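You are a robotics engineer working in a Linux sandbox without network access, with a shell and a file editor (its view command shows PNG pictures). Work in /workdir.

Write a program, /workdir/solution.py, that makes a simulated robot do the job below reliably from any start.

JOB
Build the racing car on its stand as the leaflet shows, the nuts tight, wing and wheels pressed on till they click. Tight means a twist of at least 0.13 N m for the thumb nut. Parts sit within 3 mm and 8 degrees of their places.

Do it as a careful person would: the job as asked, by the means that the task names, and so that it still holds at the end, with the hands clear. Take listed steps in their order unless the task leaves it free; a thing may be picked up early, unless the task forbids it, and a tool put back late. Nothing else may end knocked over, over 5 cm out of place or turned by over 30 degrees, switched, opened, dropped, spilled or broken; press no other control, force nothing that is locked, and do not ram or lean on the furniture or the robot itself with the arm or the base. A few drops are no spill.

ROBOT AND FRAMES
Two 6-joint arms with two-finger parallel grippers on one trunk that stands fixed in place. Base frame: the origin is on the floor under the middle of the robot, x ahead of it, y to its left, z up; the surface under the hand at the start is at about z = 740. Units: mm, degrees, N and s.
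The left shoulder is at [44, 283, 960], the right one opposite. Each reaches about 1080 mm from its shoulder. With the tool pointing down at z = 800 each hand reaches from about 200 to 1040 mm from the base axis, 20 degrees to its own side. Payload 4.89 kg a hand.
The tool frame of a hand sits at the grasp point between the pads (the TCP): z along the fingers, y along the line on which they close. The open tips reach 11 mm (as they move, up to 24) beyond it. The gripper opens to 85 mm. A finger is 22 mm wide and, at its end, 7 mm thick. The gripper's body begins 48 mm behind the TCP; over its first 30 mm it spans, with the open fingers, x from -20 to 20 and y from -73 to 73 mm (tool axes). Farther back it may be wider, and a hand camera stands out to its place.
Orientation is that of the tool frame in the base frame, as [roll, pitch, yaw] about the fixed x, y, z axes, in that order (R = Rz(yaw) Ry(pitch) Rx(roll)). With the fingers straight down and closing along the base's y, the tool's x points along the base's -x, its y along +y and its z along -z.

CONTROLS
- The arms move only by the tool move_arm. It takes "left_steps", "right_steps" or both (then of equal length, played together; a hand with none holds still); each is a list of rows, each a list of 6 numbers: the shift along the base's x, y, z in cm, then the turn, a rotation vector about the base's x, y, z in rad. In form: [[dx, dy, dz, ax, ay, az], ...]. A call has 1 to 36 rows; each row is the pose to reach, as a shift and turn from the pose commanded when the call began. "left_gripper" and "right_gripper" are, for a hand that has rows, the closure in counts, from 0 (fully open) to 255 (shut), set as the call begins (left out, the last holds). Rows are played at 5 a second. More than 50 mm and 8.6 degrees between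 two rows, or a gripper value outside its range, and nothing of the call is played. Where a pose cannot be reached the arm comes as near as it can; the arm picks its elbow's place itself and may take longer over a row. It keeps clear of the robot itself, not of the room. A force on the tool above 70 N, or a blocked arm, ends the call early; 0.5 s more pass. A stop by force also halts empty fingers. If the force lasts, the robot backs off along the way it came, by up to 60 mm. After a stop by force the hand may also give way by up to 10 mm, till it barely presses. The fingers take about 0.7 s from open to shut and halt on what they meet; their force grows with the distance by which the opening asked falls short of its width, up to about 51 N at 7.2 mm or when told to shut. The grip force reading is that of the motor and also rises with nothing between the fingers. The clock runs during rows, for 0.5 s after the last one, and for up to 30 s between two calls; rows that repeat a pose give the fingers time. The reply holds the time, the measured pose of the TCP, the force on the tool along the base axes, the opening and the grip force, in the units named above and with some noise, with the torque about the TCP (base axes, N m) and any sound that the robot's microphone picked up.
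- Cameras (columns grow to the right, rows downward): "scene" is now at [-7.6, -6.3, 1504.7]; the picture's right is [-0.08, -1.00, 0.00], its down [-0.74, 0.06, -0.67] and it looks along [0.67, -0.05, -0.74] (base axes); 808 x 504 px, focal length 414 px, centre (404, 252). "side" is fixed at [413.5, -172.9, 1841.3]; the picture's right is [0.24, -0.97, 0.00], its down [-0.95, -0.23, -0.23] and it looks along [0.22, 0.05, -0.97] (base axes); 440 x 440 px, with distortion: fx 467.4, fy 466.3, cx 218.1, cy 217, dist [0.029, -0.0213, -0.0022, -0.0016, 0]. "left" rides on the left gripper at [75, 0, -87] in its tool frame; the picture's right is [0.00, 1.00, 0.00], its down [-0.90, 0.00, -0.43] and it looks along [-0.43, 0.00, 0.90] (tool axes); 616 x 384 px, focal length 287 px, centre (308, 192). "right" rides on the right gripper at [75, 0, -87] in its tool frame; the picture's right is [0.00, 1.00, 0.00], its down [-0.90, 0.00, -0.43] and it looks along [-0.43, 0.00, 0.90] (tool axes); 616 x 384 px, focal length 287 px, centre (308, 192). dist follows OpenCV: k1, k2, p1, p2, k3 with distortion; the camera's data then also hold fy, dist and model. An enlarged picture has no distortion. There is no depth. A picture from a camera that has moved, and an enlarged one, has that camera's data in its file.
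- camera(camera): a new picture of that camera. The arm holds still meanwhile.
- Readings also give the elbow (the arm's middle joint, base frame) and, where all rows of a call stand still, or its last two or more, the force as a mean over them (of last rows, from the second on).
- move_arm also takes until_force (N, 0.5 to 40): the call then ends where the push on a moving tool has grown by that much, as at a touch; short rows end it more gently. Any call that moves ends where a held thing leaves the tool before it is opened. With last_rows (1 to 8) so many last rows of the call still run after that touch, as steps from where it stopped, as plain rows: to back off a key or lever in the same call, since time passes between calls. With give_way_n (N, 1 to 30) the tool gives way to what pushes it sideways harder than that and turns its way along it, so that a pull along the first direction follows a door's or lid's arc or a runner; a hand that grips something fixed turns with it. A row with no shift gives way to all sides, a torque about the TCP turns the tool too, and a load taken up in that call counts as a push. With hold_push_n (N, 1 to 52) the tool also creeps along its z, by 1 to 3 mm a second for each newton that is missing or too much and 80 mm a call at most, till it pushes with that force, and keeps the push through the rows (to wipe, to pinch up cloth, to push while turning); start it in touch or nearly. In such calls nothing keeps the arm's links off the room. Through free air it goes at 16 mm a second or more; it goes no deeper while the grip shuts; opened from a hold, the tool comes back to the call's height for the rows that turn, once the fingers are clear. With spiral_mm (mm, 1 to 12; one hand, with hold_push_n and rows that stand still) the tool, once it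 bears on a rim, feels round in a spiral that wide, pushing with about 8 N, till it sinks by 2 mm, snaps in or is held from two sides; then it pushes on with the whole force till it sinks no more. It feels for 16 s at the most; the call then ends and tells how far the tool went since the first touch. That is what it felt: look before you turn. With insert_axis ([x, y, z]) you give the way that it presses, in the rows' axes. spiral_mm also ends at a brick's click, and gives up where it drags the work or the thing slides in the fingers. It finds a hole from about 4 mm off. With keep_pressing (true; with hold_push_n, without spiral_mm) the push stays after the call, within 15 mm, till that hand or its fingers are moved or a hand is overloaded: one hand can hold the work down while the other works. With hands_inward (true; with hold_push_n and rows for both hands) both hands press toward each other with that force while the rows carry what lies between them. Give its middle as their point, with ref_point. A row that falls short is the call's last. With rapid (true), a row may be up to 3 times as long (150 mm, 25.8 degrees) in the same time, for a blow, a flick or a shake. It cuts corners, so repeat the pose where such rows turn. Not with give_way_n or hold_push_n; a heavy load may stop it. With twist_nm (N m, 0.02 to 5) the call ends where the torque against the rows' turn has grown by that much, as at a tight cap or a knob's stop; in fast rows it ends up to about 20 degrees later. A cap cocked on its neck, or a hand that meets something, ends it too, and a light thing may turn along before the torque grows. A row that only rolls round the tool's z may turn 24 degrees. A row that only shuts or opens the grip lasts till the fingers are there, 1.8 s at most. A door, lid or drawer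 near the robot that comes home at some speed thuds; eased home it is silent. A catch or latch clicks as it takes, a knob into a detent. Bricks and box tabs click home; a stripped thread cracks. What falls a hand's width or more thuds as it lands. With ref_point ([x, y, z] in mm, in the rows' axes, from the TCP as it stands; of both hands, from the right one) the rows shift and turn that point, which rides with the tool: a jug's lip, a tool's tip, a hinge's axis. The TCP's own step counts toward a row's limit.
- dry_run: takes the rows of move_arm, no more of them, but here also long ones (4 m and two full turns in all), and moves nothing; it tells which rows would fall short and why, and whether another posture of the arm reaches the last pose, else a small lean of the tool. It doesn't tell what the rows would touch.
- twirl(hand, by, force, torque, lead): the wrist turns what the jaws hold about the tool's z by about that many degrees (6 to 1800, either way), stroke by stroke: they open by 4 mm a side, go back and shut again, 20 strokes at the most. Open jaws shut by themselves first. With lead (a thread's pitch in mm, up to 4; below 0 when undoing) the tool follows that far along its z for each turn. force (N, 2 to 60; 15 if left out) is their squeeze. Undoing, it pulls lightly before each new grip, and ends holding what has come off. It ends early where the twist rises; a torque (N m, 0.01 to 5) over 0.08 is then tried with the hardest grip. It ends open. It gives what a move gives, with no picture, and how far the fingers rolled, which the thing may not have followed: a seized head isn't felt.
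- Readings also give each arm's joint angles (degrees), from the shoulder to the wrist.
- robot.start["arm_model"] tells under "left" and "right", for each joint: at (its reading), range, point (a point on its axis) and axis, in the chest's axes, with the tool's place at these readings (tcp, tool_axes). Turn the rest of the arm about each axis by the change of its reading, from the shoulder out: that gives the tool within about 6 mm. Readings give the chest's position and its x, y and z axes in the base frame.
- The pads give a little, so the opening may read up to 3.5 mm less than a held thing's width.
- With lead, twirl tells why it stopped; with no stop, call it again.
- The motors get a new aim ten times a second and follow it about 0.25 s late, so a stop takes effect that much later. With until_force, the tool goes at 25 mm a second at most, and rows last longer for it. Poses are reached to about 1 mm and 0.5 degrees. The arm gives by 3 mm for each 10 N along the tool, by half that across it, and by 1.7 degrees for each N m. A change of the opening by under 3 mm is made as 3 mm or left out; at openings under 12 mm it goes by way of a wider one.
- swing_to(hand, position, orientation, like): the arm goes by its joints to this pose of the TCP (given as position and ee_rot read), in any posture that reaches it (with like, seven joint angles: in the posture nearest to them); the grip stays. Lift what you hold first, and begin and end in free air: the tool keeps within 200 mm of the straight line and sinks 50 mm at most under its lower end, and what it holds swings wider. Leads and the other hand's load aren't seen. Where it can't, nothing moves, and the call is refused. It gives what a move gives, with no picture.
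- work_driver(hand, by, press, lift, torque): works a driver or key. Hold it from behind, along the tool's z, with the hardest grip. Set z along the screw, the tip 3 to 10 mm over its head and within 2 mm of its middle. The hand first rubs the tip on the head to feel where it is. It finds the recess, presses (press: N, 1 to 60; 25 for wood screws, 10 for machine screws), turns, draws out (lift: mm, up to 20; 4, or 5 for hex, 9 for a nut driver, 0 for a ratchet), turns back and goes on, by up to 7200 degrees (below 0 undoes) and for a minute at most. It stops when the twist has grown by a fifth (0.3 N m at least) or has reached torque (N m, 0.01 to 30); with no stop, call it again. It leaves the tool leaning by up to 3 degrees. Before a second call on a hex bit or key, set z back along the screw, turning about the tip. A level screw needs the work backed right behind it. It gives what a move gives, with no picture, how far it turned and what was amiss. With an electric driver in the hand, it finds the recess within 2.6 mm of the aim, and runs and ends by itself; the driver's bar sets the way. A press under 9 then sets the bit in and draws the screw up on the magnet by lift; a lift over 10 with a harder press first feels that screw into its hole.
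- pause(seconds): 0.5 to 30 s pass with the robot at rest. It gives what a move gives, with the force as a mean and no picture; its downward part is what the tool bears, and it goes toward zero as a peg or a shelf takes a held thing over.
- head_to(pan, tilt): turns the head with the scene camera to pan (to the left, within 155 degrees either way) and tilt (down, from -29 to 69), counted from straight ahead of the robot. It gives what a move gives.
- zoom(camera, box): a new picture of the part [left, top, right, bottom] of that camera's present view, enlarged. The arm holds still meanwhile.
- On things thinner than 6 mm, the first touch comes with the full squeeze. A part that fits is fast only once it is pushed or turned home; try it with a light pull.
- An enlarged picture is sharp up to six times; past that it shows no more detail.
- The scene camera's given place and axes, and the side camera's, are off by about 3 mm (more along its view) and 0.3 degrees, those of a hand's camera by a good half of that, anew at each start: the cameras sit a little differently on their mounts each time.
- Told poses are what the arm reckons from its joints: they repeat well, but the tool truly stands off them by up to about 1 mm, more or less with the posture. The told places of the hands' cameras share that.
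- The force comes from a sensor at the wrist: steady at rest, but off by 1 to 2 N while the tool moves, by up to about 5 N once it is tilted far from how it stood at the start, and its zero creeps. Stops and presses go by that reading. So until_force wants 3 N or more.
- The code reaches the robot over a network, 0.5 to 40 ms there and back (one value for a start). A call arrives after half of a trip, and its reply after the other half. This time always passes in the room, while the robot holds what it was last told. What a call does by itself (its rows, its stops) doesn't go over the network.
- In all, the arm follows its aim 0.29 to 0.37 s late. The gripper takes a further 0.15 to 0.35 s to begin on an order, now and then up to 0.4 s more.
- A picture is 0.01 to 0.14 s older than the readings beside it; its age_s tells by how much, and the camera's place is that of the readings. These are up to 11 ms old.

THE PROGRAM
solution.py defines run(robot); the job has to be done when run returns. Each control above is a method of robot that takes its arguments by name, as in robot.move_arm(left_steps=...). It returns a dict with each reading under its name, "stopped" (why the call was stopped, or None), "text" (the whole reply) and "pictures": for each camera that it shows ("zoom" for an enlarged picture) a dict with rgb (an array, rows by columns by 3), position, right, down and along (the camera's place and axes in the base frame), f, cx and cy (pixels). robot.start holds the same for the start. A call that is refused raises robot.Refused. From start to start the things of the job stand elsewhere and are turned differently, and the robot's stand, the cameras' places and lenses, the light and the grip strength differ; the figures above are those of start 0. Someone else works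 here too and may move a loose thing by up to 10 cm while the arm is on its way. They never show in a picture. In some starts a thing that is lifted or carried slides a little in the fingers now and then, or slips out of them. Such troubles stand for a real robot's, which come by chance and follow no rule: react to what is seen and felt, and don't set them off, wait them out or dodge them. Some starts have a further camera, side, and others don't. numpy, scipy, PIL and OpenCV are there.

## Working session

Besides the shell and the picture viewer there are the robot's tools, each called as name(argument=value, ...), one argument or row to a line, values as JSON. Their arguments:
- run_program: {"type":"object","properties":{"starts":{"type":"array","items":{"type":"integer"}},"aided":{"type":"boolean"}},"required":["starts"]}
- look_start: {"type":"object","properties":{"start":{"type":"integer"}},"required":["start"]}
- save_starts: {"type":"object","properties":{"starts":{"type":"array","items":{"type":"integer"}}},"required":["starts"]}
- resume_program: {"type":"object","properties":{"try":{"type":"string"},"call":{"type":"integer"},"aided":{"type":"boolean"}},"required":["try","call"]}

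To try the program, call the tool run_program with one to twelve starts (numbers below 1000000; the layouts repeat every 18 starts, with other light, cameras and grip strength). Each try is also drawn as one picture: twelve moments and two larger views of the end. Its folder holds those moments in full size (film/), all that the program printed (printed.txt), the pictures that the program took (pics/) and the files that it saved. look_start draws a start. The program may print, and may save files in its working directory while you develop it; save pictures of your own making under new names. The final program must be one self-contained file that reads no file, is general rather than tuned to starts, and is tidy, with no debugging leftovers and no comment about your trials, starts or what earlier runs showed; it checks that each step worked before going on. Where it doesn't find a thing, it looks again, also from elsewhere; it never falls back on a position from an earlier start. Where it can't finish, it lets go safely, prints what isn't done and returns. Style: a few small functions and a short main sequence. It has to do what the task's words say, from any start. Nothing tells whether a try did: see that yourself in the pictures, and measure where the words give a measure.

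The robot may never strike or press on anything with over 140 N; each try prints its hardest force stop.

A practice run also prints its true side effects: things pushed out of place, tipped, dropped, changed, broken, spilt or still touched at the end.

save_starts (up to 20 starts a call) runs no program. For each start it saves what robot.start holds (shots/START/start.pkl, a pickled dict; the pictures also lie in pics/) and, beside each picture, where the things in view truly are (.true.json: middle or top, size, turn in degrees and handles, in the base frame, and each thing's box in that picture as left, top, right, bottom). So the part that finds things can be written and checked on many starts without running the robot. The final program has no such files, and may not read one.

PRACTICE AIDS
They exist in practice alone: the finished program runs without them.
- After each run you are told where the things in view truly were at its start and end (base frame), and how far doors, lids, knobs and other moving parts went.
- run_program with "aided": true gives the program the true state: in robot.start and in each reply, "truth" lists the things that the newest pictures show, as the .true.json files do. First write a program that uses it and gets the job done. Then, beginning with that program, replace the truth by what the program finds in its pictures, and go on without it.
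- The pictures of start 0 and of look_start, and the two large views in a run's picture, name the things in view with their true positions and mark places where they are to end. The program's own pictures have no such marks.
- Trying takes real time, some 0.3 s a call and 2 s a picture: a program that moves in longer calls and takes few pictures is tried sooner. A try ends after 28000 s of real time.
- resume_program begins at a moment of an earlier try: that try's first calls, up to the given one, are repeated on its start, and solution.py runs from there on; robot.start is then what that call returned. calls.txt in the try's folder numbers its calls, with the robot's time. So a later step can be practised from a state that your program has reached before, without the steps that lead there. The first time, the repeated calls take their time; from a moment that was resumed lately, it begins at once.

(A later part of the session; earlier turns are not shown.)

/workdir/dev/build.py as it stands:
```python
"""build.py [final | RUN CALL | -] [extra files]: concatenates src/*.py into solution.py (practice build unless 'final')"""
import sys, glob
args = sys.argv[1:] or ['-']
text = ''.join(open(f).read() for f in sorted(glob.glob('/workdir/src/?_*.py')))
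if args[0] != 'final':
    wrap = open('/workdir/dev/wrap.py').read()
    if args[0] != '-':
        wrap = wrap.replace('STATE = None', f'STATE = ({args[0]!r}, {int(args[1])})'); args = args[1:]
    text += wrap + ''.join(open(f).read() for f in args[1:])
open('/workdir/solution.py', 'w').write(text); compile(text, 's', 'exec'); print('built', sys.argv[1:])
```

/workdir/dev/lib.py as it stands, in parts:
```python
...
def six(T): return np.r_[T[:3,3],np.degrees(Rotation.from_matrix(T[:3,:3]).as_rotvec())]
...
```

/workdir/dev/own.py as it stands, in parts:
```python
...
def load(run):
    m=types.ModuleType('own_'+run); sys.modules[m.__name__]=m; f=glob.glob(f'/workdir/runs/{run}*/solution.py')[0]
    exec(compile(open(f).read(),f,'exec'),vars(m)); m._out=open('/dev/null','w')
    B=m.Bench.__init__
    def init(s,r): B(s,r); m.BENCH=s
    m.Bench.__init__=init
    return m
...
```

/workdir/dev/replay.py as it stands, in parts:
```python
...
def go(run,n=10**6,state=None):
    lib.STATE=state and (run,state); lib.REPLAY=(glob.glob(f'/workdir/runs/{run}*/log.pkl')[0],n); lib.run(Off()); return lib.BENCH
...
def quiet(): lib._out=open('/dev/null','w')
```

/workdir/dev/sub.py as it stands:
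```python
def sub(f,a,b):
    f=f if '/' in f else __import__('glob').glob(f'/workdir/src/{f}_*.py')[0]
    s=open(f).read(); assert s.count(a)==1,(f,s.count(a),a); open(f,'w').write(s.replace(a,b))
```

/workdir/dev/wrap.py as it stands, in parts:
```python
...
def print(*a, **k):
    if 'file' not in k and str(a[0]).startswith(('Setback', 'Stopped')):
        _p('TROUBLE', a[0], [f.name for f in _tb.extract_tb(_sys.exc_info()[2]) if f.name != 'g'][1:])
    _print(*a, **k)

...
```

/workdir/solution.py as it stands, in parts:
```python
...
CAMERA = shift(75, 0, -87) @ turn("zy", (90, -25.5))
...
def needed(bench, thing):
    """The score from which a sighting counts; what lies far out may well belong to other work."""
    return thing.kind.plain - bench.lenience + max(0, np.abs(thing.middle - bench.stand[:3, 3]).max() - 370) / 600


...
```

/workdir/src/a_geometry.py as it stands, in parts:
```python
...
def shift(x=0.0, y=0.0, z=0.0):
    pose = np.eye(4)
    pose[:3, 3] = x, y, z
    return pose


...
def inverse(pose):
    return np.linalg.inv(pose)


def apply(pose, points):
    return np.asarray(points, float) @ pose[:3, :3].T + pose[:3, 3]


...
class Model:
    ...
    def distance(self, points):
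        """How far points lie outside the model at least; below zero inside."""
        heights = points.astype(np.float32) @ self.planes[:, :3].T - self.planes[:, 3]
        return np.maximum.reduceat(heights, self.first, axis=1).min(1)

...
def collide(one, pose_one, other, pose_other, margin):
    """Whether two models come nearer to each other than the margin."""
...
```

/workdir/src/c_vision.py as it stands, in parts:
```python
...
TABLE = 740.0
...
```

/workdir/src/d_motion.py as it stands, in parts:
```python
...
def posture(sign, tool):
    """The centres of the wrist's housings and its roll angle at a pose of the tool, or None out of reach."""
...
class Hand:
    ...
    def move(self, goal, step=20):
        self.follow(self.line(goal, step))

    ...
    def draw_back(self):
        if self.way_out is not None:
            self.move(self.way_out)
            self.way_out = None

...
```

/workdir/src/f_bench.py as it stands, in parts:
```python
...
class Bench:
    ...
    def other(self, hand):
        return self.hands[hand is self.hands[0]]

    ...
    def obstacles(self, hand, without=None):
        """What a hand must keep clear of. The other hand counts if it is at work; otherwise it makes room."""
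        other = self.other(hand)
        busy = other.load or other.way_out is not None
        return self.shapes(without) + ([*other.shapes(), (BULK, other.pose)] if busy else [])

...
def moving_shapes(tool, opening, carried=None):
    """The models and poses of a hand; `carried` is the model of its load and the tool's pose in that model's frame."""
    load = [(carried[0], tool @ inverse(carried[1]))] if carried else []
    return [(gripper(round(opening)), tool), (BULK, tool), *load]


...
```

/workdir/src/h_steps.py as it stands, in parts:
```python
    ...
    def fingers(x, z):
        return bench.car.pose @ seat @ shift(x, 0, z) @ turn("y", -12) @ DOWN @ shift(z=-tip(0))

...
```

run_program(
  starts=[118,119,120,121,122,123],
)

```text
start 118: the program ran to its end; ended at 1532 s after 718 calls; force stops 0; side effects: none; picture: runs/066_start118/film.png
truly, at the start (base frame, mm): car battery middle [722.0, 264.0, 751.0], turned 32.0 degrees; finned controller middle [575.0, -14.0, 751.0], turned -16.0 degrees; small receiver middle [668.0, 41.0, 749.0], turned 17.0 degrees; steering servo middle [573.0, -138.0, 757.0], turned -71.0 degrees; car motor middle [520.0, -349.0, 753.0], turned -73.0 degrees; battery strap middle [722.0, 116.0, 747.0], turned -60.0 degrees; front bumper middle [916.0, -204.0, 748.0], turned -5.0 degrees; aerial tube middle [646.0, -220.0, 808.0], turned -84.0 degrees; racing wheel middle [488.0, 197.0, 776.0], turned -28.0 degrees; racing wheel middle [456.0, 137.0, 776.0], turned 152.0 degrees; racing wheel middle [562.0, 157.0, 776.0], turned -28.0 degrees; racing wheel middle [530.0, 97.0, 776.0], turned 152.0 degrees; thumb nut middle [610.0, -305.0, 746.0], turned -22.0 degrees; rear wing middle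 [768.0, -182.0, 750.0], turned -111.0 degrees; aerial block middle [646.0, -220.0, 751.0], turned -84.0 degrees; mended receiver middle [640.0, 416.0, 752.0], turned -86.0 degrees
truly, at the end (base frame, mm): car battery middle [653.0, -16.0, 794.0], turned 91.0 degrees; finned controller middle [695.0, -65.0, 794.0], turned -89.0 degrees; small receiver middle [655.0, -65.0, 792.0], turned -89.0 degrees; steering servo middle [608.0, -66.0, 800.0], turned -90.0 degrees; car motor middle [737.0, -39.0, 798.0], turned -90.0 degrees; battery strap middle [652.0, -16.0, 812.0], turned -89.0 degrees; front bumper middle [539.0, -42.0, 791.0], turned 91.0 degrees; aerial tube middle [736.0, -76.0, 843.0], turned -79.0 degrees; racing wheel middle [766.0, 30.0, 796.0], turned 1.0 degrees; racing wheel middle [568.0, -110.0, 796.0], turned -179.0 degrees; racing wheel middle [566.0, 28.0, 796.0], turned 180.0 degrees; racing wheel middle [768.0, -108.0, 796.0], turned -179.0 degrees; thumb nut middle [593.0, -17.0, 815.0], turned 0.0 degrees; thumb nut middle [711.0, -15.0, 815.0], turned -16.0 degrees; rear wing middle [797.0, -38.0, 840.0], turned -89.0 degrees; brown mailer right front ear middle [498.0, 599.0, 741.0], turned to -0.0 degrees (shut 90.0, open 0.0)
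truly, parts that move: brown mailer right front ear turns from 90 (shut) to 0 (open) degrees: -0 at the start, -0 to -0 on the way, -0 at the end; brown mailer right inner wall turns from 90 (shut) to 0 (open) degrees: -0 at the start, -0 to -0 on the way, -0 at the end
The car is built.

start 119: the program ran to its end; ended at 1390 s after 653 calls; force stops 0; side effects: none; picture: runs/066_start119/film.png
truly, at the start (base frame, mm): car battery middle [835.0, 137.0, 751.0], turned 6.0 degrees; finned controller middle [830.0, 18.0, 751.0], turned 75.0 degrees; small receiver middle [742.0, -185.0, 749.0], turned -49.0 degrees; steering servo middle [604.0, -342.0, 757.0], turned -2.0 degrees; car motor middle [771.0, 25.0, 753.0], turned 87.0 degrees; battery strap middle [977.0, 178.0, 747.0], turned -92.0 degrees; front bumper middle [734.0, -273.0, 748.0], turned -110.0 degrees; aerial tube middle [768.0, -394.0, 808.0], turned -62.0 degrees; racing wheel middle [542.0, 94.0, 776.0], turned -4.0 degrees; racing wheel middle [537.0, 27.0, 776.0], turned 176.0 degrees; racing wheel middle [626.0, 88.0, 776.0], turned -4.0 degrees; racing wheel middle [621.0, 20.0, 776.0], turned 176.0 degrees; thumb nut middle [594.0, -195.0, 746.0], turned 29.0 degrees; thumb nut middle [832.0, -102.0, 746.0], turned 0.0 degrees; rear wing middle [833.0, -289.0, 750.0], turned -87.0 degrees; propeller duct middle [645.0, -492.0, 754.0], turned -90.0 degrees
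truly, at the end (base frame, mm): car battery middle [704.0, -65.0, 794.0], turned 90.0 degrees; finned controller middle [746.0, -115.0, 794.0], turned 90.0 degrees; small receiver middle [706.0, -114.0, 792.0], turned -90.0 degrees; steering servo middle [659.0, -114.0, 800.0], turned -90.0 degrees; car motor middle [788.0, -90.0, 798.0], turned 90.0 degrees; battery strap middle [703.0, -66.0, 812.0], turned -90.0 degrees; front bumper middle [590.0, -89.0, 791.0], turned -90.0 degrees; aerial tube middle [787.0, -126.0, 843.0], turned -32.0 degrees; racing wheel middle [818.0, -21.0, 796.0], turned 180.0 degrees; racing wheel middle [618.0, -158.0, 796.0], turned 180.0 degrees; racing wheel middle [618.0, -21.0, 796.0], turned 180.0 degrees; racing wheel middle [818.0, -158.0, 796.0], turned 180.0 degrees; thumb nut middle [763.0, -66.0, 815.0], turned 20.0 degrees; thumb nut middle [645.0, -66.0, 815.0], turned 4.0 degrees; rear wing middle [848.0, -90.0, 840.0], turned -90.0 degrees; brown mailer right front ear middle [548.0, 549.0, 741.0], turned to -0.0 degrees (shut 90.0, open 0.0)
truly, parts that move: brown mailer right front ear turns from 90 (shut) to 0 (open) degrees: -0 at the start, -0 to -0 on the way, -0 at the end; brown mailer front wall turns from 90 (shut) to 0 (open) degrees: 0 at the start, 0 to 0 on the way, 0 at the end
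The car is built.

start 120: the program ran to its end; ended at 1678 s after 817 calls; force stops 0; side effects: none; picture: runs/066_start120/film.png
truly, at the start (base frame, mm): car battery middle [809.0, 336.0, 751.0], turned -91.0 degrees; finned controller middle [466.0, -60.0, 751.0], turned 9.0 degrees; small receiver middle [902.0, -7.0, 749.0], turned -132.0 degrees; steering servo middle [580.0, 55.0, 757.0], turned 44.0 degrees; car motor middle [770.0, 216.0, 753.0], turned -31.0 degrees; battery strap middle [869.0, 234.0, 747.0], turned 45.0 degrees; front bumper middle [830.0, -31.0, 748.0], turned -120.0 degrees; aerial tube middle [867.0, -169.0, 808.0], turned -125.0 degrees; racing wheel middle [548.0, 215.0, 776.0], turned 16.0 degrees; racing wheel middle [566.0, 150.0, 776.0], turned -164.0 degrees; racing wheel middle [629.0, 238.0, 776.0], turned 16.0 degrees; racing wheel middle [647.0, 172.0, 776.0], turned -164.0 degrees; thumb nut middle [551.0, -99.0, 746.0], turned 41.0 degrees; thumb nut middle [522.0, -177.0, 746.0], turned 91.0 degrees; rear wing middle [698.0, -48.0, 750.0], turned 160.0 degrees; mended receiver middle [740.0, 516.0, 752.0], turned -86.0 degrees
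truly, at the end (base frame, mm): car battery middle [753.0, 84.0, 794.0], turned -90.0 degrees; finned controller middle [796.0, 35.0, 794.0], turned -89.0 degrees; small receiver middle [756.0, 35.0, 792.0], turned -90.0 degrees; steering servo middle [709.0, 34.0, 800.0], turned -90.0 degrees; car motor middle [837.0, 60.0, 798.0], turned -89.0 degrees; battery strap middle [754.0, 84.0, 812.0], turned 90.0 degrees; front bumper middle [640.0, 59.0, 791.0], turned -90.0 degrees; aerial tube middle [837.0, 23.0, 843.0], turned -125.0 degrees; racing wheel middle [667.0, 128.0, 796.0], turned 1.0 degrees; racing wheel middle [868.0, -8.0, 796.0], turned -180.0 degrees; racing wheel middle [867.0, 130.0, 796.0], turned 0.0 degrees; racing wheel middle [668.0, -10.0, 796.0], turned -180.0 degrees; thumb nut middle [694.0, 84.0, 815.0], turned 36.0 degrees; thumb nut middle [812.0, 84.0, 815.0], turned 101.0 degrees; rear wing middle [897.0, 61.0, 840.0], turned -90.0 degrees; brown mailer right front ear middle [598.0, 699.0, 741.0], turned to -0.0 degrees (shut 90.0, open 0.0)
truly, parts that move: brown mailer right front ear turns from 90 (shut) to 0 (open) degrees: -0 at the start, -0 to -0 on the way, -0 at the end
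Setback: the bumper is no longer where it was.
Setback: the car stands askew.
The car is built.

start 121: the program ran to its end; ended at 1497 s after 746 calls; force stops 0; side effects: none; picture: runs/066_start121/film.png
truly, at the start (base frame, mm): car battery middle [431.0, 99.0, 751.0], turned 56.0 degrees; finned controller middle [536.0, 23.0, 751.0], turned -180.0 degrees; small receiver middle [542.0, -218.0, 749.0], turned 26.0 degrees; steering servo middle [509.0, -95.0, 757.0], turned 92.0 degrees; car motor middle [427.0, -208.0, 753.0], turned 147.0 degrees; battery strap middle [729.0, 260.0, 747.0], turned -112.0 degrees; front bumper middle [619.0, -136.0, 748.0], turned 36.0 degrees; aerial tube middle [710.0, -167.0, 808.0], turned -79.0 degrees; racing wheel middle [516.0, 355.0, 776.0], turned -1.0 degrees; racing wheel middle [515.0, 287.0, 776.0], turned 180.0 degrees; racing wheel middle [600.0, 354.0, 776.0], turned -1.0 degrees; racing wheel middle [599.0, 286.0, 776.0], turned 180.0 degrees; thumb nut middle [611.0, -39.0, 746.0], turned 60.0 degrees; thumb nut middle [679.0, -61.0, 746.0], turned -32.0 degrees; rear wing middle [798.0, -210.0, 750.0], turned -122.0 degrees; propeller duct middle [595.0, -342.0, 754.0], turned -90.0 degrees
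truly, at the end (base frame, mm): car battery middle [655.0, 84.0, 794.0], turned 91.0 degrees; finned controller middle [697.0, 36.0, 794.0], turned 91.0 degrees; small receiver middle [657.0, 35.0, 792.0], turned -89.0 degrees; steering servo middle [610.0, 35.0, 800.0], turned -89.0 degrees; car motor middle [738.0, 61.0, 798.0], turned 91.0 degrees; battery strap middle [654.0, 84.0, 812.0], turned -89.0 degrees; front bumper middle [541.0, 59.0, 791.0], turned 91.0 degrees; aerial tube middle [738.0, 24.0, 843.0], turned -58.0 degrees; racing wheel middle [568.0, 128.0, 796.0], turned 1.0 degrees; racing wheel middle [769.0, -7.0, 796.0], turned -179.0 degrees; racing wheel middle [768.0, 130.0, 796.0], turned 1.0 degrees; racing wheel middle [569.0, -10.0, 796.0], turned -179.0 degrees; thumb nut middle [595.0, 83.0, 815.0], turned 51.0 degrees; thumb nut middle [713.0, 85.0, 815.0], turned -37.0 degrees; rear wing middle [799.0, 62.0, 840.0], turned -89.0 degrees; propeller duct middle [595.0, -458.0, 754.0], turned -90.0 degrees
truly, parts that move: brown mailer right front ear turns from 90 (shut) to 0 (open) degrees: -0 at the start, -0 to -0 on the way, -0 at the end
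Setback: the right arm finds no free way.
Setback: the wheel slipped out of the fingers.
Setback: the left arm finds no free way.
The car is built.

start 122: the program ran to its end; ended at 1353 s after 613 calls; force stops 0; side effects: none; picture: runs/066_start122/film.png
truly, at the start (base frame, mm): car battery middle [431.0, 100.0, 751.0], turned 78.0 degrees; finned controller middle [670.0, -144.0, 751.0], turned 67.0 degrees; small receiver middle [717.0, -286.0, 749.0], turned -79.0 degrees; steering servo middle [830.0, -146.0, 757.0], turned -137.0 degrees; car motor middle [491.0, -78.0, 753.0], turned 100.0 degrees; battery strap middle [805.0, 114.0, 747.0], turned 89.0 degrees; front bumper middle [559.0, 35.0, 748.0], turned -163.0 degrees; aerial tube middle [791.0, -332.0, 808.0], turned -63.0 degrees; racing wheel middle [710.0, 249.0, 776.0], turned 8.0 degrees; racing wheel middle [719.0, 181.0, 776.0], turned -172.0 degrees; racing wheel middle [793.0, 260.0, 776.0], turned 8.0 degrees; racing wheel middle [802.0, 193.0, 776.0], turned -172.0 degrees; thumb nut middle [622.0, -111.0, 746.0], turned 124.0 degrees; thumb nut middle [666.0, -247.0, 746.0], turned 36.0 degrees; rear wing middle [955.0, -341.0, 750.0], turned 66.0 degrees; car chassis middle [714.0, -40.0, 811.0], turned -90.0 degrees
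truly, at the end (base frame, mm): car battery middle [704.0, -16.0, 794.0], turned 91.0 degrees; finned controller middle [747.0, -65.0, 794.0], turned 91.0 degrees; small receiver middle [706.0, -65.0, 792.0], turned -89.0 degrees; steering servo middle [660.0, -66.0, 800.0], turned -90.0 degrees; car motor middle [788.0, -39.0, 798.0], turned 91.0 degrees; battery strap middle [703.0, -16.0, 812.0], turned 91.0 degrees; front bumper middle [591.0, -41.0, 791.0], turned 91.0 degrees; aerial tube middle [787.0, -76.0, 843.0], turned -55.0 degrees; racing wheel middle [617.0, 28.0, 796.0], turned 1.0 degrees; racing wheel middle [819.0, -107.0, 796.0], turned -179.0 degrees; racing wheel middle [817.0, 30.0, 796.0], turned 1.0 degrees; racing wheel middle [619.0, -110.0, 796.0], turned -179.0 degrees; thumb nut middle [763.0, -15.0, 815.0], turned 53.0 degrees; thumb nut middle [645.0, -17.0, 815.0], turned 54.0 degrees; rear wing middle [848.0, -38.0, 840.0], turned -89.0 degrees; brown mailer right front ear middle [548.0, 599.0, 741.0], turned to -0.0 degrees (shut 90.0, open 0.0)
truly, parts that move: brown mailer right front ear turns from 90 (shut) to 0 (open) degrees: -0 at the start, -0 to -0 on the way, -0 at the end
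Setback: the aerial slipped out of the fingers.
Setback: the right arm finds no free way.
Setback: the bumper slipped out of the fingers.
The car is built.

start 123: the program ran to its end; ended at 1483 s after 690 calls; force stops 0; side effects: none; picture: runs/066_start123/film.png
truly, at the start (base frame, mm): car battery middle [902.0, 234.0, 751.0], turned 74.0 degrees; finned controller middle [674.0, 36.0, 751.0], turned 103.0 degrees; small receiver middle [719.0, -10.0, 749.0], turned -174.0 degrees; steering servo middle [583.0, -233.0, 757.0], turned 151.0 degrees; car motor middle [463.0, -194.0, 753.0], turned -53.0 degrees; battery strap middle [707.0, 137.0, 747.0], turned -161.0 degrees; front bumper middle [557.0, 55.0, 748.0], turned 168.0 degrees; aerial tube middle [526.0, -262.0, 808.0], turned -95.0 degrees; racing wheel middle [457.0, 198.0, 776.0], turned 29.0 degrees; racing wheel middle [491.0, 138.0, 776.0], turned -150.0 degrees; racing wheel middle [530.0, 239.0, 776.0], turned 29.0 degrees; racing wheel middle [564.0, 180.0, 776.0], turned -150.0 degrees; thumb nut middle [712.0, -325.0, 746.0], turned -137.0 degrees; thumb nut middle [660.0, -336.0, 746.0], turned 6.0 degrees; rear wing middle [680.0, -154.0, 750.0], turned -61.0 degrees; wheel board middle [510.0, 188.0, 746.0], turned -61.0 degrees
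truly, at the end (base frame, mm): car battery middle [605.0, -16.0, 794.0], turned 91.0 degrees; finned controller middle [648.0, -64.0, 794.0], turned 91.0 degrees; small receiver middle [608.0, -65.0, 792.0], turned -89.0 degrees; steering servo middle [561.0, -66.0, 800.0], turned -89.0 degrees; car motor middle [689.0, -39.0, 798.0], turned -90.0 degrees; battery strap middle [605.0, -16.0, 812.0], turned -89.0 degrees; front bumper middle [491.0, -42.0, 791.0], turned 91.0 degrees; aerial tube middle [689.0, -76.0, 843.0], turned -95.0 degrees; racing wheel middle [518.0, 28.0, 796.0], turned -179.0 degrees; racing wheel middle [720.0, -107.0, 796.0], turned -179.0 degrees; racing wheel middle [718.0, 30.0, 796.0], turned -179.0 degrees; racing wheel middle [520.0, -110.0, 796.0], turned -179.0 degrees; thumb nut middle [546.0, -17.0, 815.0], turned -118.0 degrees; thumb nut middle [664.0, -15.0, 815.0], turned 25.0 degrees; rear wing middle [749.0, -38.0, 840.0], turned -89.0 degrees; brown mailer right front ear middle [448.0, 599.0, 741.0], turned to -0.0 degrees (shut 90.0, open 0.0)
truly, parts that move: brown mailer right front ear turns from 90 (shut) to 0 (open) degrees: -0 at the start, -0 to -0 on the way, -0 at the end; brown mailer right inner wall turns from 90 (shut) to 0 (open) degrees: -0 at the start, -0 to -0 on the way, -0 at the end
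Setback: the aerial slipped out of the fingers.
The car is built.
```

```bash
cd /workdir; for d in runs/066*; do echo == $d; grep -a 'TROUBLE\|  bump\|SEAT bumper\|END\|^\[.*   ! ' $d/log.txt | grep -av 'snap\|twist at\|fingers rolled' | cut -c1-200 | head -24; done
```

```text
== runs/066_start118
[553 1248s]   bump 396 0.76 [0.01 0.39 0.09]
[553 1248s] SEAT bumper True 3 0.76 [ 0.   0.5 -0.3  0.1 -0.1  0.1] 
[557 1255s]   bump 171 0.72 [0.03 0.01 0.07]
[657 1429s]   bump 309 0.65 [-0.08  0.41  0.39]
[699 1499s]   bump 239 0.78 [-0.02  0.17  0.01]
[718 1532s] END real 1946 cpu 99
== runs/066_start119
[470 1090s]   bump 392 0.83 [-0.4   0.21 -0.24]
[470 1090s] SEAT bumper True 3 0.78 [-0.3  0.1 -0.1 -0.1 -0.2 -0.2] 
[474 1098s]   bump 181 0.81 [-0.71  0.13 -0.43]
[481 1105s]   bump 181 0.79 [ 0.77  0.24 -0.11]
[597 1294s]   bump 247 0.80 [ 0.41  0.57 -0.09]
[632 1352s]   bump 290 0.69 [ 0.66 -0.27  0.13]
[653 1390s] END real 1795 cpu 91
== runs/066_start120
[165 287s] TROUBLE Setback: the bumper is no longer where it was. ['clear_stand', '<genexpr>', 'set_aside', 'pick']
[443 1085s] TROUBLE Setback: the car stands askew. ['fit', 'insert']
[582 1298s]   bump 396 0.75 [0.24 0.07 1.1 ]
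[582 1298s] SEAT bumper True 3 0.73 [ 0.2  0.4 -0.8  0.3 -0.   1.1] 
[587 1310s]   bump 181 0.68 [ 0.59 -0.34  1.16]
[594 1318s]   bump 181 0.70 [ 0.63 -0.39  0.07]
[737 1536s]   bump 152 0.76 [ 0.26 -0.24  0.22]
[759 1574s]   bump 306 0.71 [ 0.52  0.1  -0.15]
[791 1630s]   bump 275 0.70 [ 0.73 -0.63  0.15]
[816 1674s]   bump 151 0.85 [ 0.69 -0.3  -0.09]
[817 1678s] END real 2168 cpu 124
== runs/066_start121
[423 968s]   bump 396 0.89 [-0.32  0.02 -0.44]
[423 968s] SEAT bumper True 3 0.83 [-0.2  0.  -0.2 -0.  -0.3 -0.4] 
[427 977s]   bump 182 0.67 [-0.78  0.47 -1.13]
[434 985s]   bump 180 0.68 [ 0.39  0.91 -1.12]
[441 992s]   bump 182 0.67 [ 0.25  1.12 -0.95]
[444 996s] TROUBLE Setback: the right arm finds no free way. ['fit', 'fetch', 'pick', 'travel', 'route']
[454 1022s]    ! move_arm ['heard: thud', 'stopped in row 15 (right hand): the held thing left the tool; the commanded pose is now the measured one']
[454 1022s] TROUBLE Setback: the wheel slipped out of the fingers. ['fit', 'insert', 'travel', 'follow', 'check_load']
[655 1341s] TROUBLE Setback: the left arm finds no free way. ['fit', 'press_home', 'brace', 'travel', 'route']
[703 1417s]   bump 295 0.79 [ 0.41  0.9  -0.21]
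[746 1497s] END real 2058 cpu 129
== runs/066_start122
[297 807s]    ! move_arm ['stopped in row 4 (right hand): the held thing left the tool; the commanded pose is now the measured one']
[297 807s] TROUBLE Setback: the aerial slipped out of the fingers. ['fit', 'fetch', 'pick', 'draw_back', 'move', 'follow', 'check_load']
[333 865s] TROUBLE Setback: the right arm finds no free way. ['fit', 'insert', 'travel', 'route']
[416 1003s]    ! move_arm ['heard: thud', 'stopped in row 6 (right hand): the held thing left the tool; the commanded pose is now the measured one']
[416 1003s] TROUBLE Setback: the bumper slipped out of the fingers. ['fit', 'insert', 'travel', 'follow', 'check_load']
[459 1080s]   bump 396 0.80 [-0.15  0.2  -0.25]
[459 1080s] SEAT bumper True 3 0.80 [-0.2  0.2 -0.2 -0.1  0.3 -0.2] 
[463 1088s]   bump 180 0.71 [-0.16  0.07 -0.37]
[470 1096s]   bump 180 0.71 [0.57 0.08 0.05]
[565 1267s]   bump 314 0.65 [0.41 0.51 0.27]
[598 1325s]   bump 247 0.82 [ 0.45 -0.11  0.08]
[613 1353s] END real 1760 cpu 98
== runs/066_start123
[430 1039s]    ! move_arm ['stopped in row 4 (right hand): the held thing left the tool; the commanded pose is now the measured one']
[430 1039s] TROUBLE Setback: the aerial slipped out of the fingers. ['fit', 'fetch', 'pick', 'draw_back', 'move', 'follow', 'check_load']
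[540 1227s]   bump 392 0.87 [ 0.05 -0.43  0.15]
[540 1227s] SEAT bumper True 3 0.81 [-0.1  0.4  0.1 -0.   0.3  0.2] 
[647 1408s]   bump 301 0.79 [-0.14  0.09  0.22]
[679 1460s]   bump 292 0.76 [ 0.06 -0.74  0.06]
[690 1483s] END real 1871 cpu 104
```

View /workdir/runs/066_start121/film.png

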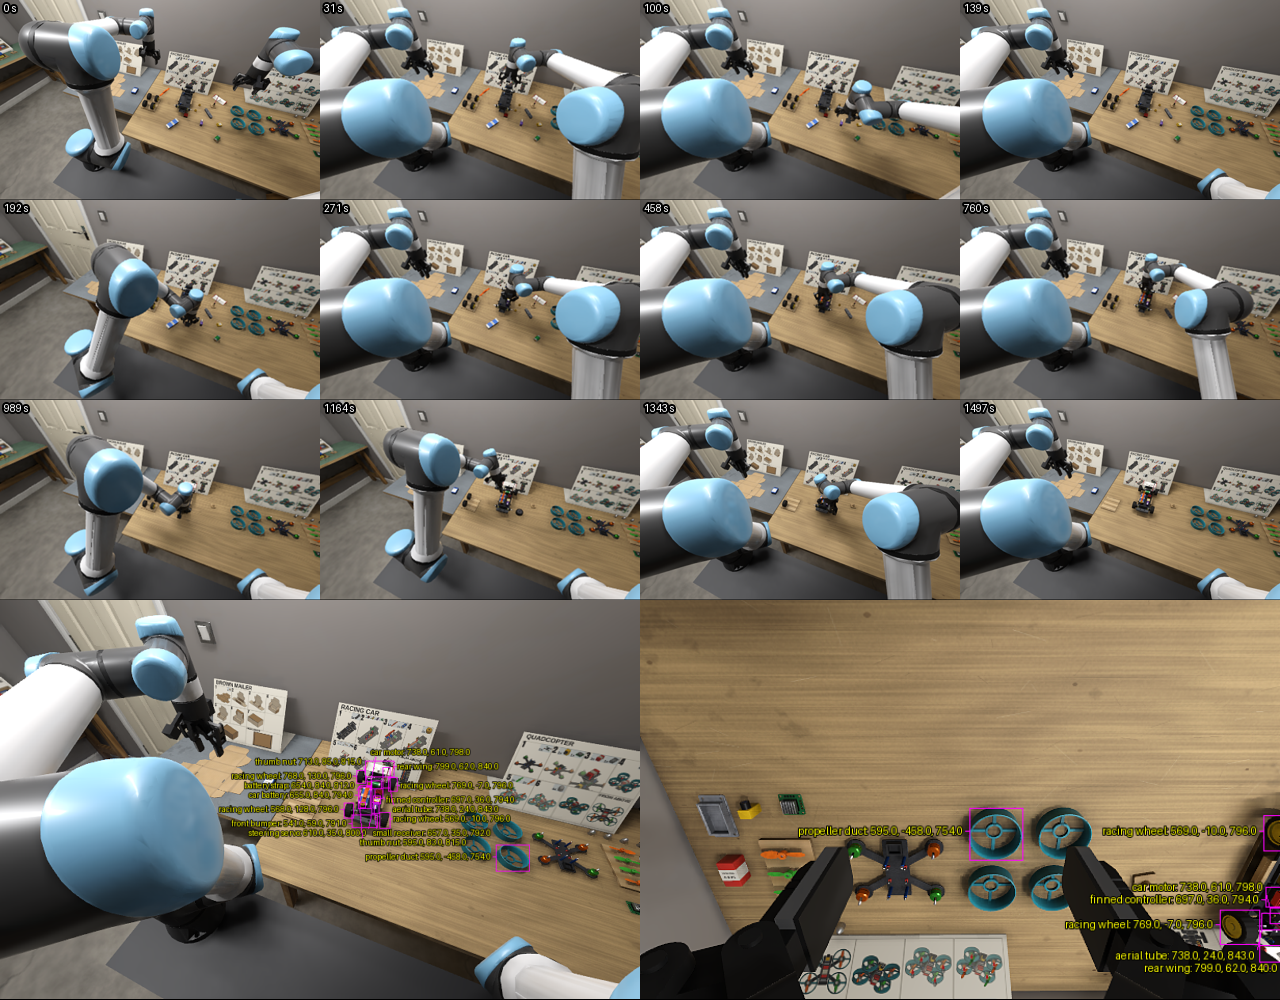

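```bash
cd /workdir; cat dev/t_route.py; cat dev/replay.py; for a in "066_start121 600 662" "066_start122 285 345" "066_start120 425 470"; do set -- $a; echo == $1; awk -v a=$2 -v b=$3 '{n=substr($1,2)+0} n>=a && n<=b' runs/$1/log.txt | cut -c1-180 | sed 's/  */ /g'; done
```

```text
import pickle
from lib import *
import lib
src=open('wrap.py').read()
exec(compile(src,'wrap.py','exec'),vars(lib))
run,st,n=sys.argv[1],int(sys.argv[2]),int(sys.argv[3])
L=pickle.load(open(f'/workdir/runs/{run}/log.pkl','rb')); S=pickle.load(open(f'/workdir/runs/{run}/states.pkl','rb'))[st]
class R: start=lib._Spy._unpack(None,L[0][2])
b=Bench(R); lib._load(b,S)
for h in b.hands: h.read(L[n][2]); h.aim=h.pose; print(h.side,six(h.pose),h.opening)
h=b.hands[0]; th=next(t for t in b.loose if t.kind is wing); print(six(th.pose))
b.loose.remove(th); h.load=th; h.hold=inverse(th.pose)@shift(z=-55)@h.pose; h.width=9.7
goal=outward(wing,b.place(wing,STEPS[9][1]),22.2)@h.hold; print('goal',six(goal),posture(1,goal)[1],posture(1,h.aim)[1])
try: print(len(route(b,h,goal,h.opening)))
except Trouble as e: print(e)
car=(wing.model,h.hold); obs=b.obstacles(h)
for H in (70,105,140,180,230,300):
    def raised(tool):
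        lowest=min(apply(p,m.corners)[:,2].min() for m,p in moving_shapes(tool,0,car)); return shift(z=max(0,TABLE+H-lowest))@tool
    c=[h.aim,raised(h.aim),raised(goal),goal]
    print(H,[(straight(1,a,e,20) is not None, free_line(h,a,e,h.opening,obs,m,car)) for a,e,m in zip(c,c[1:],(1,12,1))])
"""replay.py RUN [NCALLS]: runs the present sources on the recorded replies; import and use go(run, n) for the state"""
from lib import *
import lib, glob
exec(compile(open('/workdir/dev/wrap.py').read(),'wrap.py','exec'),vars(lib))
class Off:
    offline=True; Refused=KeyError
    def __getattr__(s,n): raise SystemExit('end of the record')
_B=lib.Bench.__init__
def _init(s,r): _B(s,r); lib.BENCH=s
lib.Bench.__init__=_init
def go(run,n=10**6,state=None):
    lib.STATE=state and (run,state); lib.REPLAY=(glob.glob(f'/workdir/runs/{run}*/log.pkl')[0],n); lib.run(Off()); return lib.BENCH
if __name__=='__main__': go(sys.argv[1],int(sys.argv[2]) if sys.argv[2:] else 10**6)
VERD=[]
_v=lib.verdict
def _vv(view,model,colour,pose,*a):
    r=_v(view,model,colour,pose,*a); VERD.append((len(lib._S.log)-1,view,model,colour,r[1],r[0])); return r
lib.verdict=_vv
def tile(v,model,pose,text='',size=300,cl=True):
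    p=v.cut(apply(pose,model.middle),model.reach+12,(model.reach+12)*2/size); p.blockers=v.blockers
    a=overlay(p,[(model,pose)]); cv2.putText(a,text,(2,12),0,.45,(0,255,255),1); c=classes(p); hd=p.hidden(apply(pose,model.middle)[2]-2); c[hd]=c[hd]//2+60
    a=cv2.resize(a,(size,size)); c=cv2.resize(c,(size,size))
    return np.hstack([a,c]) if cl else a
def best_at(n): return max((x for x in VERD if x[0]==n),key=lambda x:x[-1])
def quiet(): lib._out=open('/dev/null','w')
== 066_start121
[603 1252s] hold 0.37 [-0.03 0.03 0.01 0.01 0.09 -0.03]
[603 1252s] car left [-1.28 -0.57 -0.94 0. 0.01 -0.93] 0.58
[607 1258s] left 12.04 [-0.53 0. -1.42]
[611 1261s] hold 0.37 [ 0.02 -0.05 0.01 0. -0.04 -0.03]
[611 1261s] car left [-1.49 -0.62 -0.98 0. 0.02 -0.93] 0.61
[614 1266s] left 13.33 [-1.68 0. -0.78]
[618 1268s] hold 0.38 [-0. -0.01 -0.01 0.01 0.01 -0.04]
[618 1268s] car left [-1.61 -0.27 -1.15 0.03 0.01 -1.06] 0.60
[621 1275s] left 4.03 [-0.19 0. -0.77]
[626 1288s] feel True goal-pose [-0.15 1.14 -1.28] F [-1.4 -1.9 1.2]
[627 1290s] sq l [767.4 136.8 806.2] F[-0.7 0.85 -0.21] r [636.3 85.1 846.6] F[-1.47 -3.12 5.51]
[628 1291s] sq l [767.2 134.9 806.7] F[ 0.16 4.09 -0.12] r [636.3 85.2 846.6] F[-2.18 -6.73 11.73]
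[629 1292s] sq l [767.2 134.6 806.7] F[ 0.68 11.5 -0.24] r [636.3 85.2 846.5] F[ -3.59 -10.27 19.78]
[630 1293s] sq l [767.6 134.4 806.4] F[-0.98 20.96 1.06] r [636.3 85.3 846.4] F[ -4.72 -13.78 27.35]
[631 1294s] sq l [767.6 133.9 806.3] F[-0.52 30.69 0.29] r [636.2 85.5 846.4] F[ -4.98 -19.14 33.85]
[632 1296s] ! move_arm ['heard: snap']
[632 1296s] sq l [767.4 133.2 806.5] F[-2.09 38.33 0.44] r [636.2 85.6 846.3] F[ -6.07 -22.87 41.7 ]
[640 1306s] car left [-1.21 -1.08 -1.31 0.01 -0. -0.94] 0.62
[640 1306s] SEAT wheel True 3 0.52 [-0.1 -0.3 -1.7 -0.1 1.1 -0.2] 
[640 1306s] STATE 13
[640 1306s] plan wheel seat ('right', 60, 30, array([-0. , -0.5, 0.9]), array([565., -6., 796., 179.])) 1.7s
[644 1319s] last look wheel True 0.48 [1.3 3.2] 
[648 1328s] picked wheel 54.7
[652 1333s] hold 0.29 [-0.02 -0.11 0.25 -0.01 -0.9 -0.12]
[652 1333s] car right [-0.62 0.02 -0.32 0.03 -0.01 -0.81] 0.59
[654 1339s] left 3.45 [0.05 0. 0.19]
[655 1341s] TROUBLE Setback: the left arm finds no free way. ['fit', 'press_home', 'brace', 'travel', 'route']
[660 1348s] hold 0.46 [0.12 0.07 0.05 0.02 0.2 0. ]
[662 1351s] feel True goal-pose [-0.02 0.12 -2.64] F [-0.2 2.3 0.1]
== 066_start122
[289 792s] car right [-0.8 0.15 0.45 0.04 -0.02 0.72] 0.52
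[289 792s] SEAT thumb nut True 3 0.50 [ 0. 0.3 1.7 0.2 -3. 0.4] 
[289 792s] STATE 8
[289 792s] plan aerial seat ('right', 0, 0, array([ 0., 0., 95.]), array([786., -76., 784., 16.])) 0.9s
[293 799s] last look aerial True 0.61 [0.2 0.1] 
[297 807s] ! move_arm ['stopped in row 4 (right hand): the held thing left the tool; the commanded pose is now the measured one']
[297 807s] TROUBLE Setback: the aerial slipped out of the fingers. ['fit', 'fetch', 'pick', 'draw_back', 'move', 'follow', 'check_load']
[304 816s] confirm aerial 0 True 0.54 v2 [ 790.7 -333.2 748. 0.6] moved [12.1 4.6] 
[304 816s] plan aerial seat ('right', 0, 0, array([ 0., 0., 95.]), array([786., -76., 784., 16.])) 0.7s
[308 824s] last look aerial True 0.58 [0.4 0.4] 
[312 833s] picked aerial 4.4
[316 836s] hold 0.49 [-0.13 0.49 2.02 0.3 -0.49 -0. ]
[316 836s] car right [-0.78 -0.1 0.38 0. -0.04 0.69] 0.58
[321 846s] left 0.28 [0.31 0.58 0. ]
[326 851s] car right [-0.83 -0.29 0.24 0. -0.04 0.76] 0.61
[326 851s] SEAT aerial True 3 0.69 [ 0.2 0.6 -0.4 -0. -0.4 0.1] 
[326 851s] STATE 9
[326 851s] plan wing seat ('right', 0, 0, array([5.3, 0. , 3. ]), array([841., -39., 830., 1.])) 0.7s
[329 856s] last look wing True 0.79 [0.8 0.2] 
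[333 865s] picked wing 42.8
[333 865s] TROUBLE Setback: the right arm finds no free way. ['fit', 'insert', 'travel', 'route']
[337 871s] hold 0.65 [-0.15 -0.93 0.22 -0.21 -0.22 0.06]
[339 875s] feel True goal-pose [ 0.29 -0.41 -1.78] F [ 1.3 -0.2 0.7]
== 066_start120
[425 1051s] left -0.41 [-0.71 0.18 0. ]
[430 1055s] car right [-0.64 -0.14 0.05 0. -0.03 0.7 ] 0.64
[430 1055s] SEAT aerial True 3 0.73 [-0.5 -0.2 -0.7 0.1 0.7 0.1] 
[430 1055s] STATE 9
[430 1055s] plan wing seat ('left', 15, 15, array([0.8, 0. , 9.6]), array([891., 61., 831., 1.])) 0.7s
[435 1069s] last look wing True 0.77 [0.6 0.2] 
[439 1078s] picked wing 10.1
[443 1085s] hold 0.54 [-0.35 0.01 0.18 0.05 0.14 -0.04]
[443 1085s] car left [-0.36 0.42 -2.21 0.02 -0.99 0.76] 0.52
[443 1085s] TROUBLE Setback: the car stands askew. ['fit', 'insert']
[448 1093s] hold 0.64 [ 0.08 0.02 -0.03 0.02 -0.37 0.05]
[450 1096s] feel True goal-pose [ 0.56 -0.17 -1.3 ] F [-1. -0.3 1.8]
[458 1108s] confirm wing 0 True 0.75 v2 [566.2 20.1 740. 0.1] moved [1.2 0.1] 
[462 1121s] car right [-0.74 0. -0.2 -0.01 -0.01 0.68] 0.55
[462 1121s] plan wing seat ('left', 15, 15, array([0.8, 0. , 9.6]), array([891., 61., 830., 1.])) 0.9s
[467 1135s] last look wing True 0.73 [0.3 0.2] 
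```

```bash
cd /workdir/dev; cat > t_r2.py <<'EOF'
from replay import *
quiet()
run,st,n=sys.argv[1],int(sys.argv[2]),int(sys.argv[3])
_r=lib.route
def rr(bench,hand,goal,opening):
    try: return _r(bench,hand,goal,opening)
    except lib.Trouble:
        print('FAIL',hand.side,'from',six(hand.aim),'to',six(goal),opening,posture(hand.sign,hand.aim)[1],posture(hand.sign,goal) and posture(hand.sign,goal)[1])
        carried=(hand.load.kind.model,hand.hold) if hand.load else None; width=hand.opening if hand.load else opening
        obs=bench.obstacles(hand); nm={id(v):k for k,v in vars(lib).items() if isinstance(v,Model)}
        o=bench.other(hand); print('other',six(o.pose))
        def why(tool,margin):
            j=posture(hand.sign,tool)
            if j is None: return 'reach'
            out=[]
            for m,p in obs:
                for k,s in enumerate(moving_shapes(tool,width,carried)):
                    if collide(*s,m,p,margin): out.append((k,nm.get(id(m),'grip')))
                if m.reach>55 and m.distance(apply(inverse(p),j[0])).min()<62: out.append(('joint',nm.get(id(m),'grip')))
            return out
        for nm_,t in (('start',hand.aim),('goal',goal)):
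            for dz in (0,20,40,80,120,160,200): print(nm_,dz,why(shift(z=dz)@t,1),why(shift(z=dz)@t,12))
        raise SystemExit
lib.route=rr
go(run,n,st)
EOF
OMP_NUM_THREADS=1 python3 t_r2.py 066_start121 640 660 2>&1 | tail -20; OMP_NUM_THREADS=1 python3 t_r2.py 066_start122 326 340 2>&1 | tail -20
```

```text
FAIL left from [ 400.  520. 1100.    0.  180.    0.] to [669.44 107.09 902.25 115.96 114.63 -22.5 ] 0.0 38.60576005823731 81.96565740695242
other [566.2    0.4  813.6  111.53 110.47 -28.66]
start 0 [] []
start 20 [] []
start 40 [] []
start 80 [] []
start 120 [] []
start 160 [] []
start 200 [] []
goal 0 [] [(0, 'grip'), (0, 'BULK')]
goal 20 [(0, 'BULK')] [(0, 'grip'), (0, 'BULK')]
goal 40 [(0, 'BULK')] [(0, 'grip'), (0, 'BULK')]
goal 80 [(0, 'BULK')] [(0, 'BULK')]
goal 120 [(0, 'BULK')] [(0, 'BULK')]
goal 160 [] []
goal 200 [] []
FAIL right from [ 955.28 -340.44  819.99  -97.99  150.99    0.  ] to [845.99 -39.03 878.12 126.4  128.11   0.04] 42.8 -69.46239704897705 106.26832570490785
other [ 399.8   520.2  1100.3     0.   -180.     -0.31]
start 0 [] []
start 20 [] []
start 40 reach reach
start 80 reach reach
start 120 reach reach
start 160 reach reach
start 200 reach reach
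goal 0 [] []
goal 20 [] []
goal 40 [] []
goal 80 [] []
goal 120 reach reach
goal 160 reach reach
goal 200 reach reach
```

```bash
cd /workdir/dev; cat > /tmp/e.py <<'EOF'
from sub import sub
sub('f', '''        return shift(z=max(0, TABLE + height - lowest)) @ tool
''', '''        poses = (shift(z=share * max(0, TABLE + height - lowest)) @ tool for share in (1, 0.75, 0.5, 0.25))
        return next((pose for pose in poses if posture(hand.sign, pose)), tool)
''')
sub('h', '''        hand.move(fingers(-26, 9))


''', '''        hand.move(fingers(-26, 9))
        hand.draw_back()


''')
EOF
PYTHONPATH=.:$PYTHONPATH python3 /tmp/e.py; OMP_NUM_THREADS=1 python3 t_r2.py 066_start122 326 340 2>&1 | tail -5
python3 - <<'EOF'
from scipy.spatial.transform import Rotation as R
import numpy as np
print(R.from_rotvec([111.53,110.47,-28.66],degrees=True).as_matrix().round(2))
print(R.from_rotvec([115.96,114.63,-22.5],degrees=True).as_matrix().round(2))
EOF
cd ..; grep -ah 'plan wheel seat' runs/0{45,51,55,57,66}*/log.txt | sed 's/.*plan wheel seat//; s/array//g' | awk -F, '{print $1,$2,$3,$4,$5,$6}' | sed 's/  */ /g' | sort | uniq -c | sort -rn | head -30
```

```text
[[ 0.01  1.   -0.  ]
 [ 0.87 -0.01 -0.48]
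 [-0.48  0.   -0.87]]
[[ 0.01  1.   -0.  ]
 [ 0.93 -0.01 -0.37]
 [-0.37  0.   -0.93]]
     19  ('left' 0 0 ([ 0. 0. -9.])
     17  ('right' 0 0 ([-0. -7. -9.])
     16  ('left' 0 0 ([-0. -7. -9.])
     14  ('right' 0 0 ([ 0. 0. -9.])
      5  ('left' 0 0 ([-0. -7. 9.])
      3  ('right' 0 0 ([-0. -7. 9.])
      2  ('right' 30 30 ([ 0. 4.5 -7.8])
      2  ('right' 15 15 ([0. 2.3 8.7])
      2  ('right' 0 0 ([-0. -0. 9.])
      1  None 0.6s 
      1  ('right' 60 30 ([-0. -0.5 0.9])
      1  ('right' 21 15 ([0. 2.3 8.7])
      1  ('right' 15 0 ([-0. -7. 9.])
      1  ('right' 15 0 ([ 0. 0. -9.])
      1  ('right' 15 0 ([ 0. 0. -3.5])
      1  ('right' 0 0 ([-0. -7. -3.])
```

```bash
cd /workdir/dev; cat > /tmp/e.py <<'EOF'
from sub import sub
sub('f', '''    No finger may lie across its way, a nut must turn with the wrist, and the wing must not hide the car.
''', '''    No finger may lie across its way, a nut must turn with the wrist, the wing must not hide the car, and the hand with
    a wheel must not lean over the car, where the other one is needed.
''')
sub('f', '''                or kind is wing and (hold @ CAMERA)[0, 3] > 30)
''', '''                or kind is wing and (hold @ CAMERA)[0, 3] > 30 or kind is wheel and hold[1, 2] < -0.3)
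''')
EOF
PYTHONPATH=.:$PYTHONPATH python3 /tmp/e.py; cd ..; python3 dev/build.py final; awk 'length>120' solution.py; python3 dev/build.py -
```

```text
built ['final']
built ['-']
```

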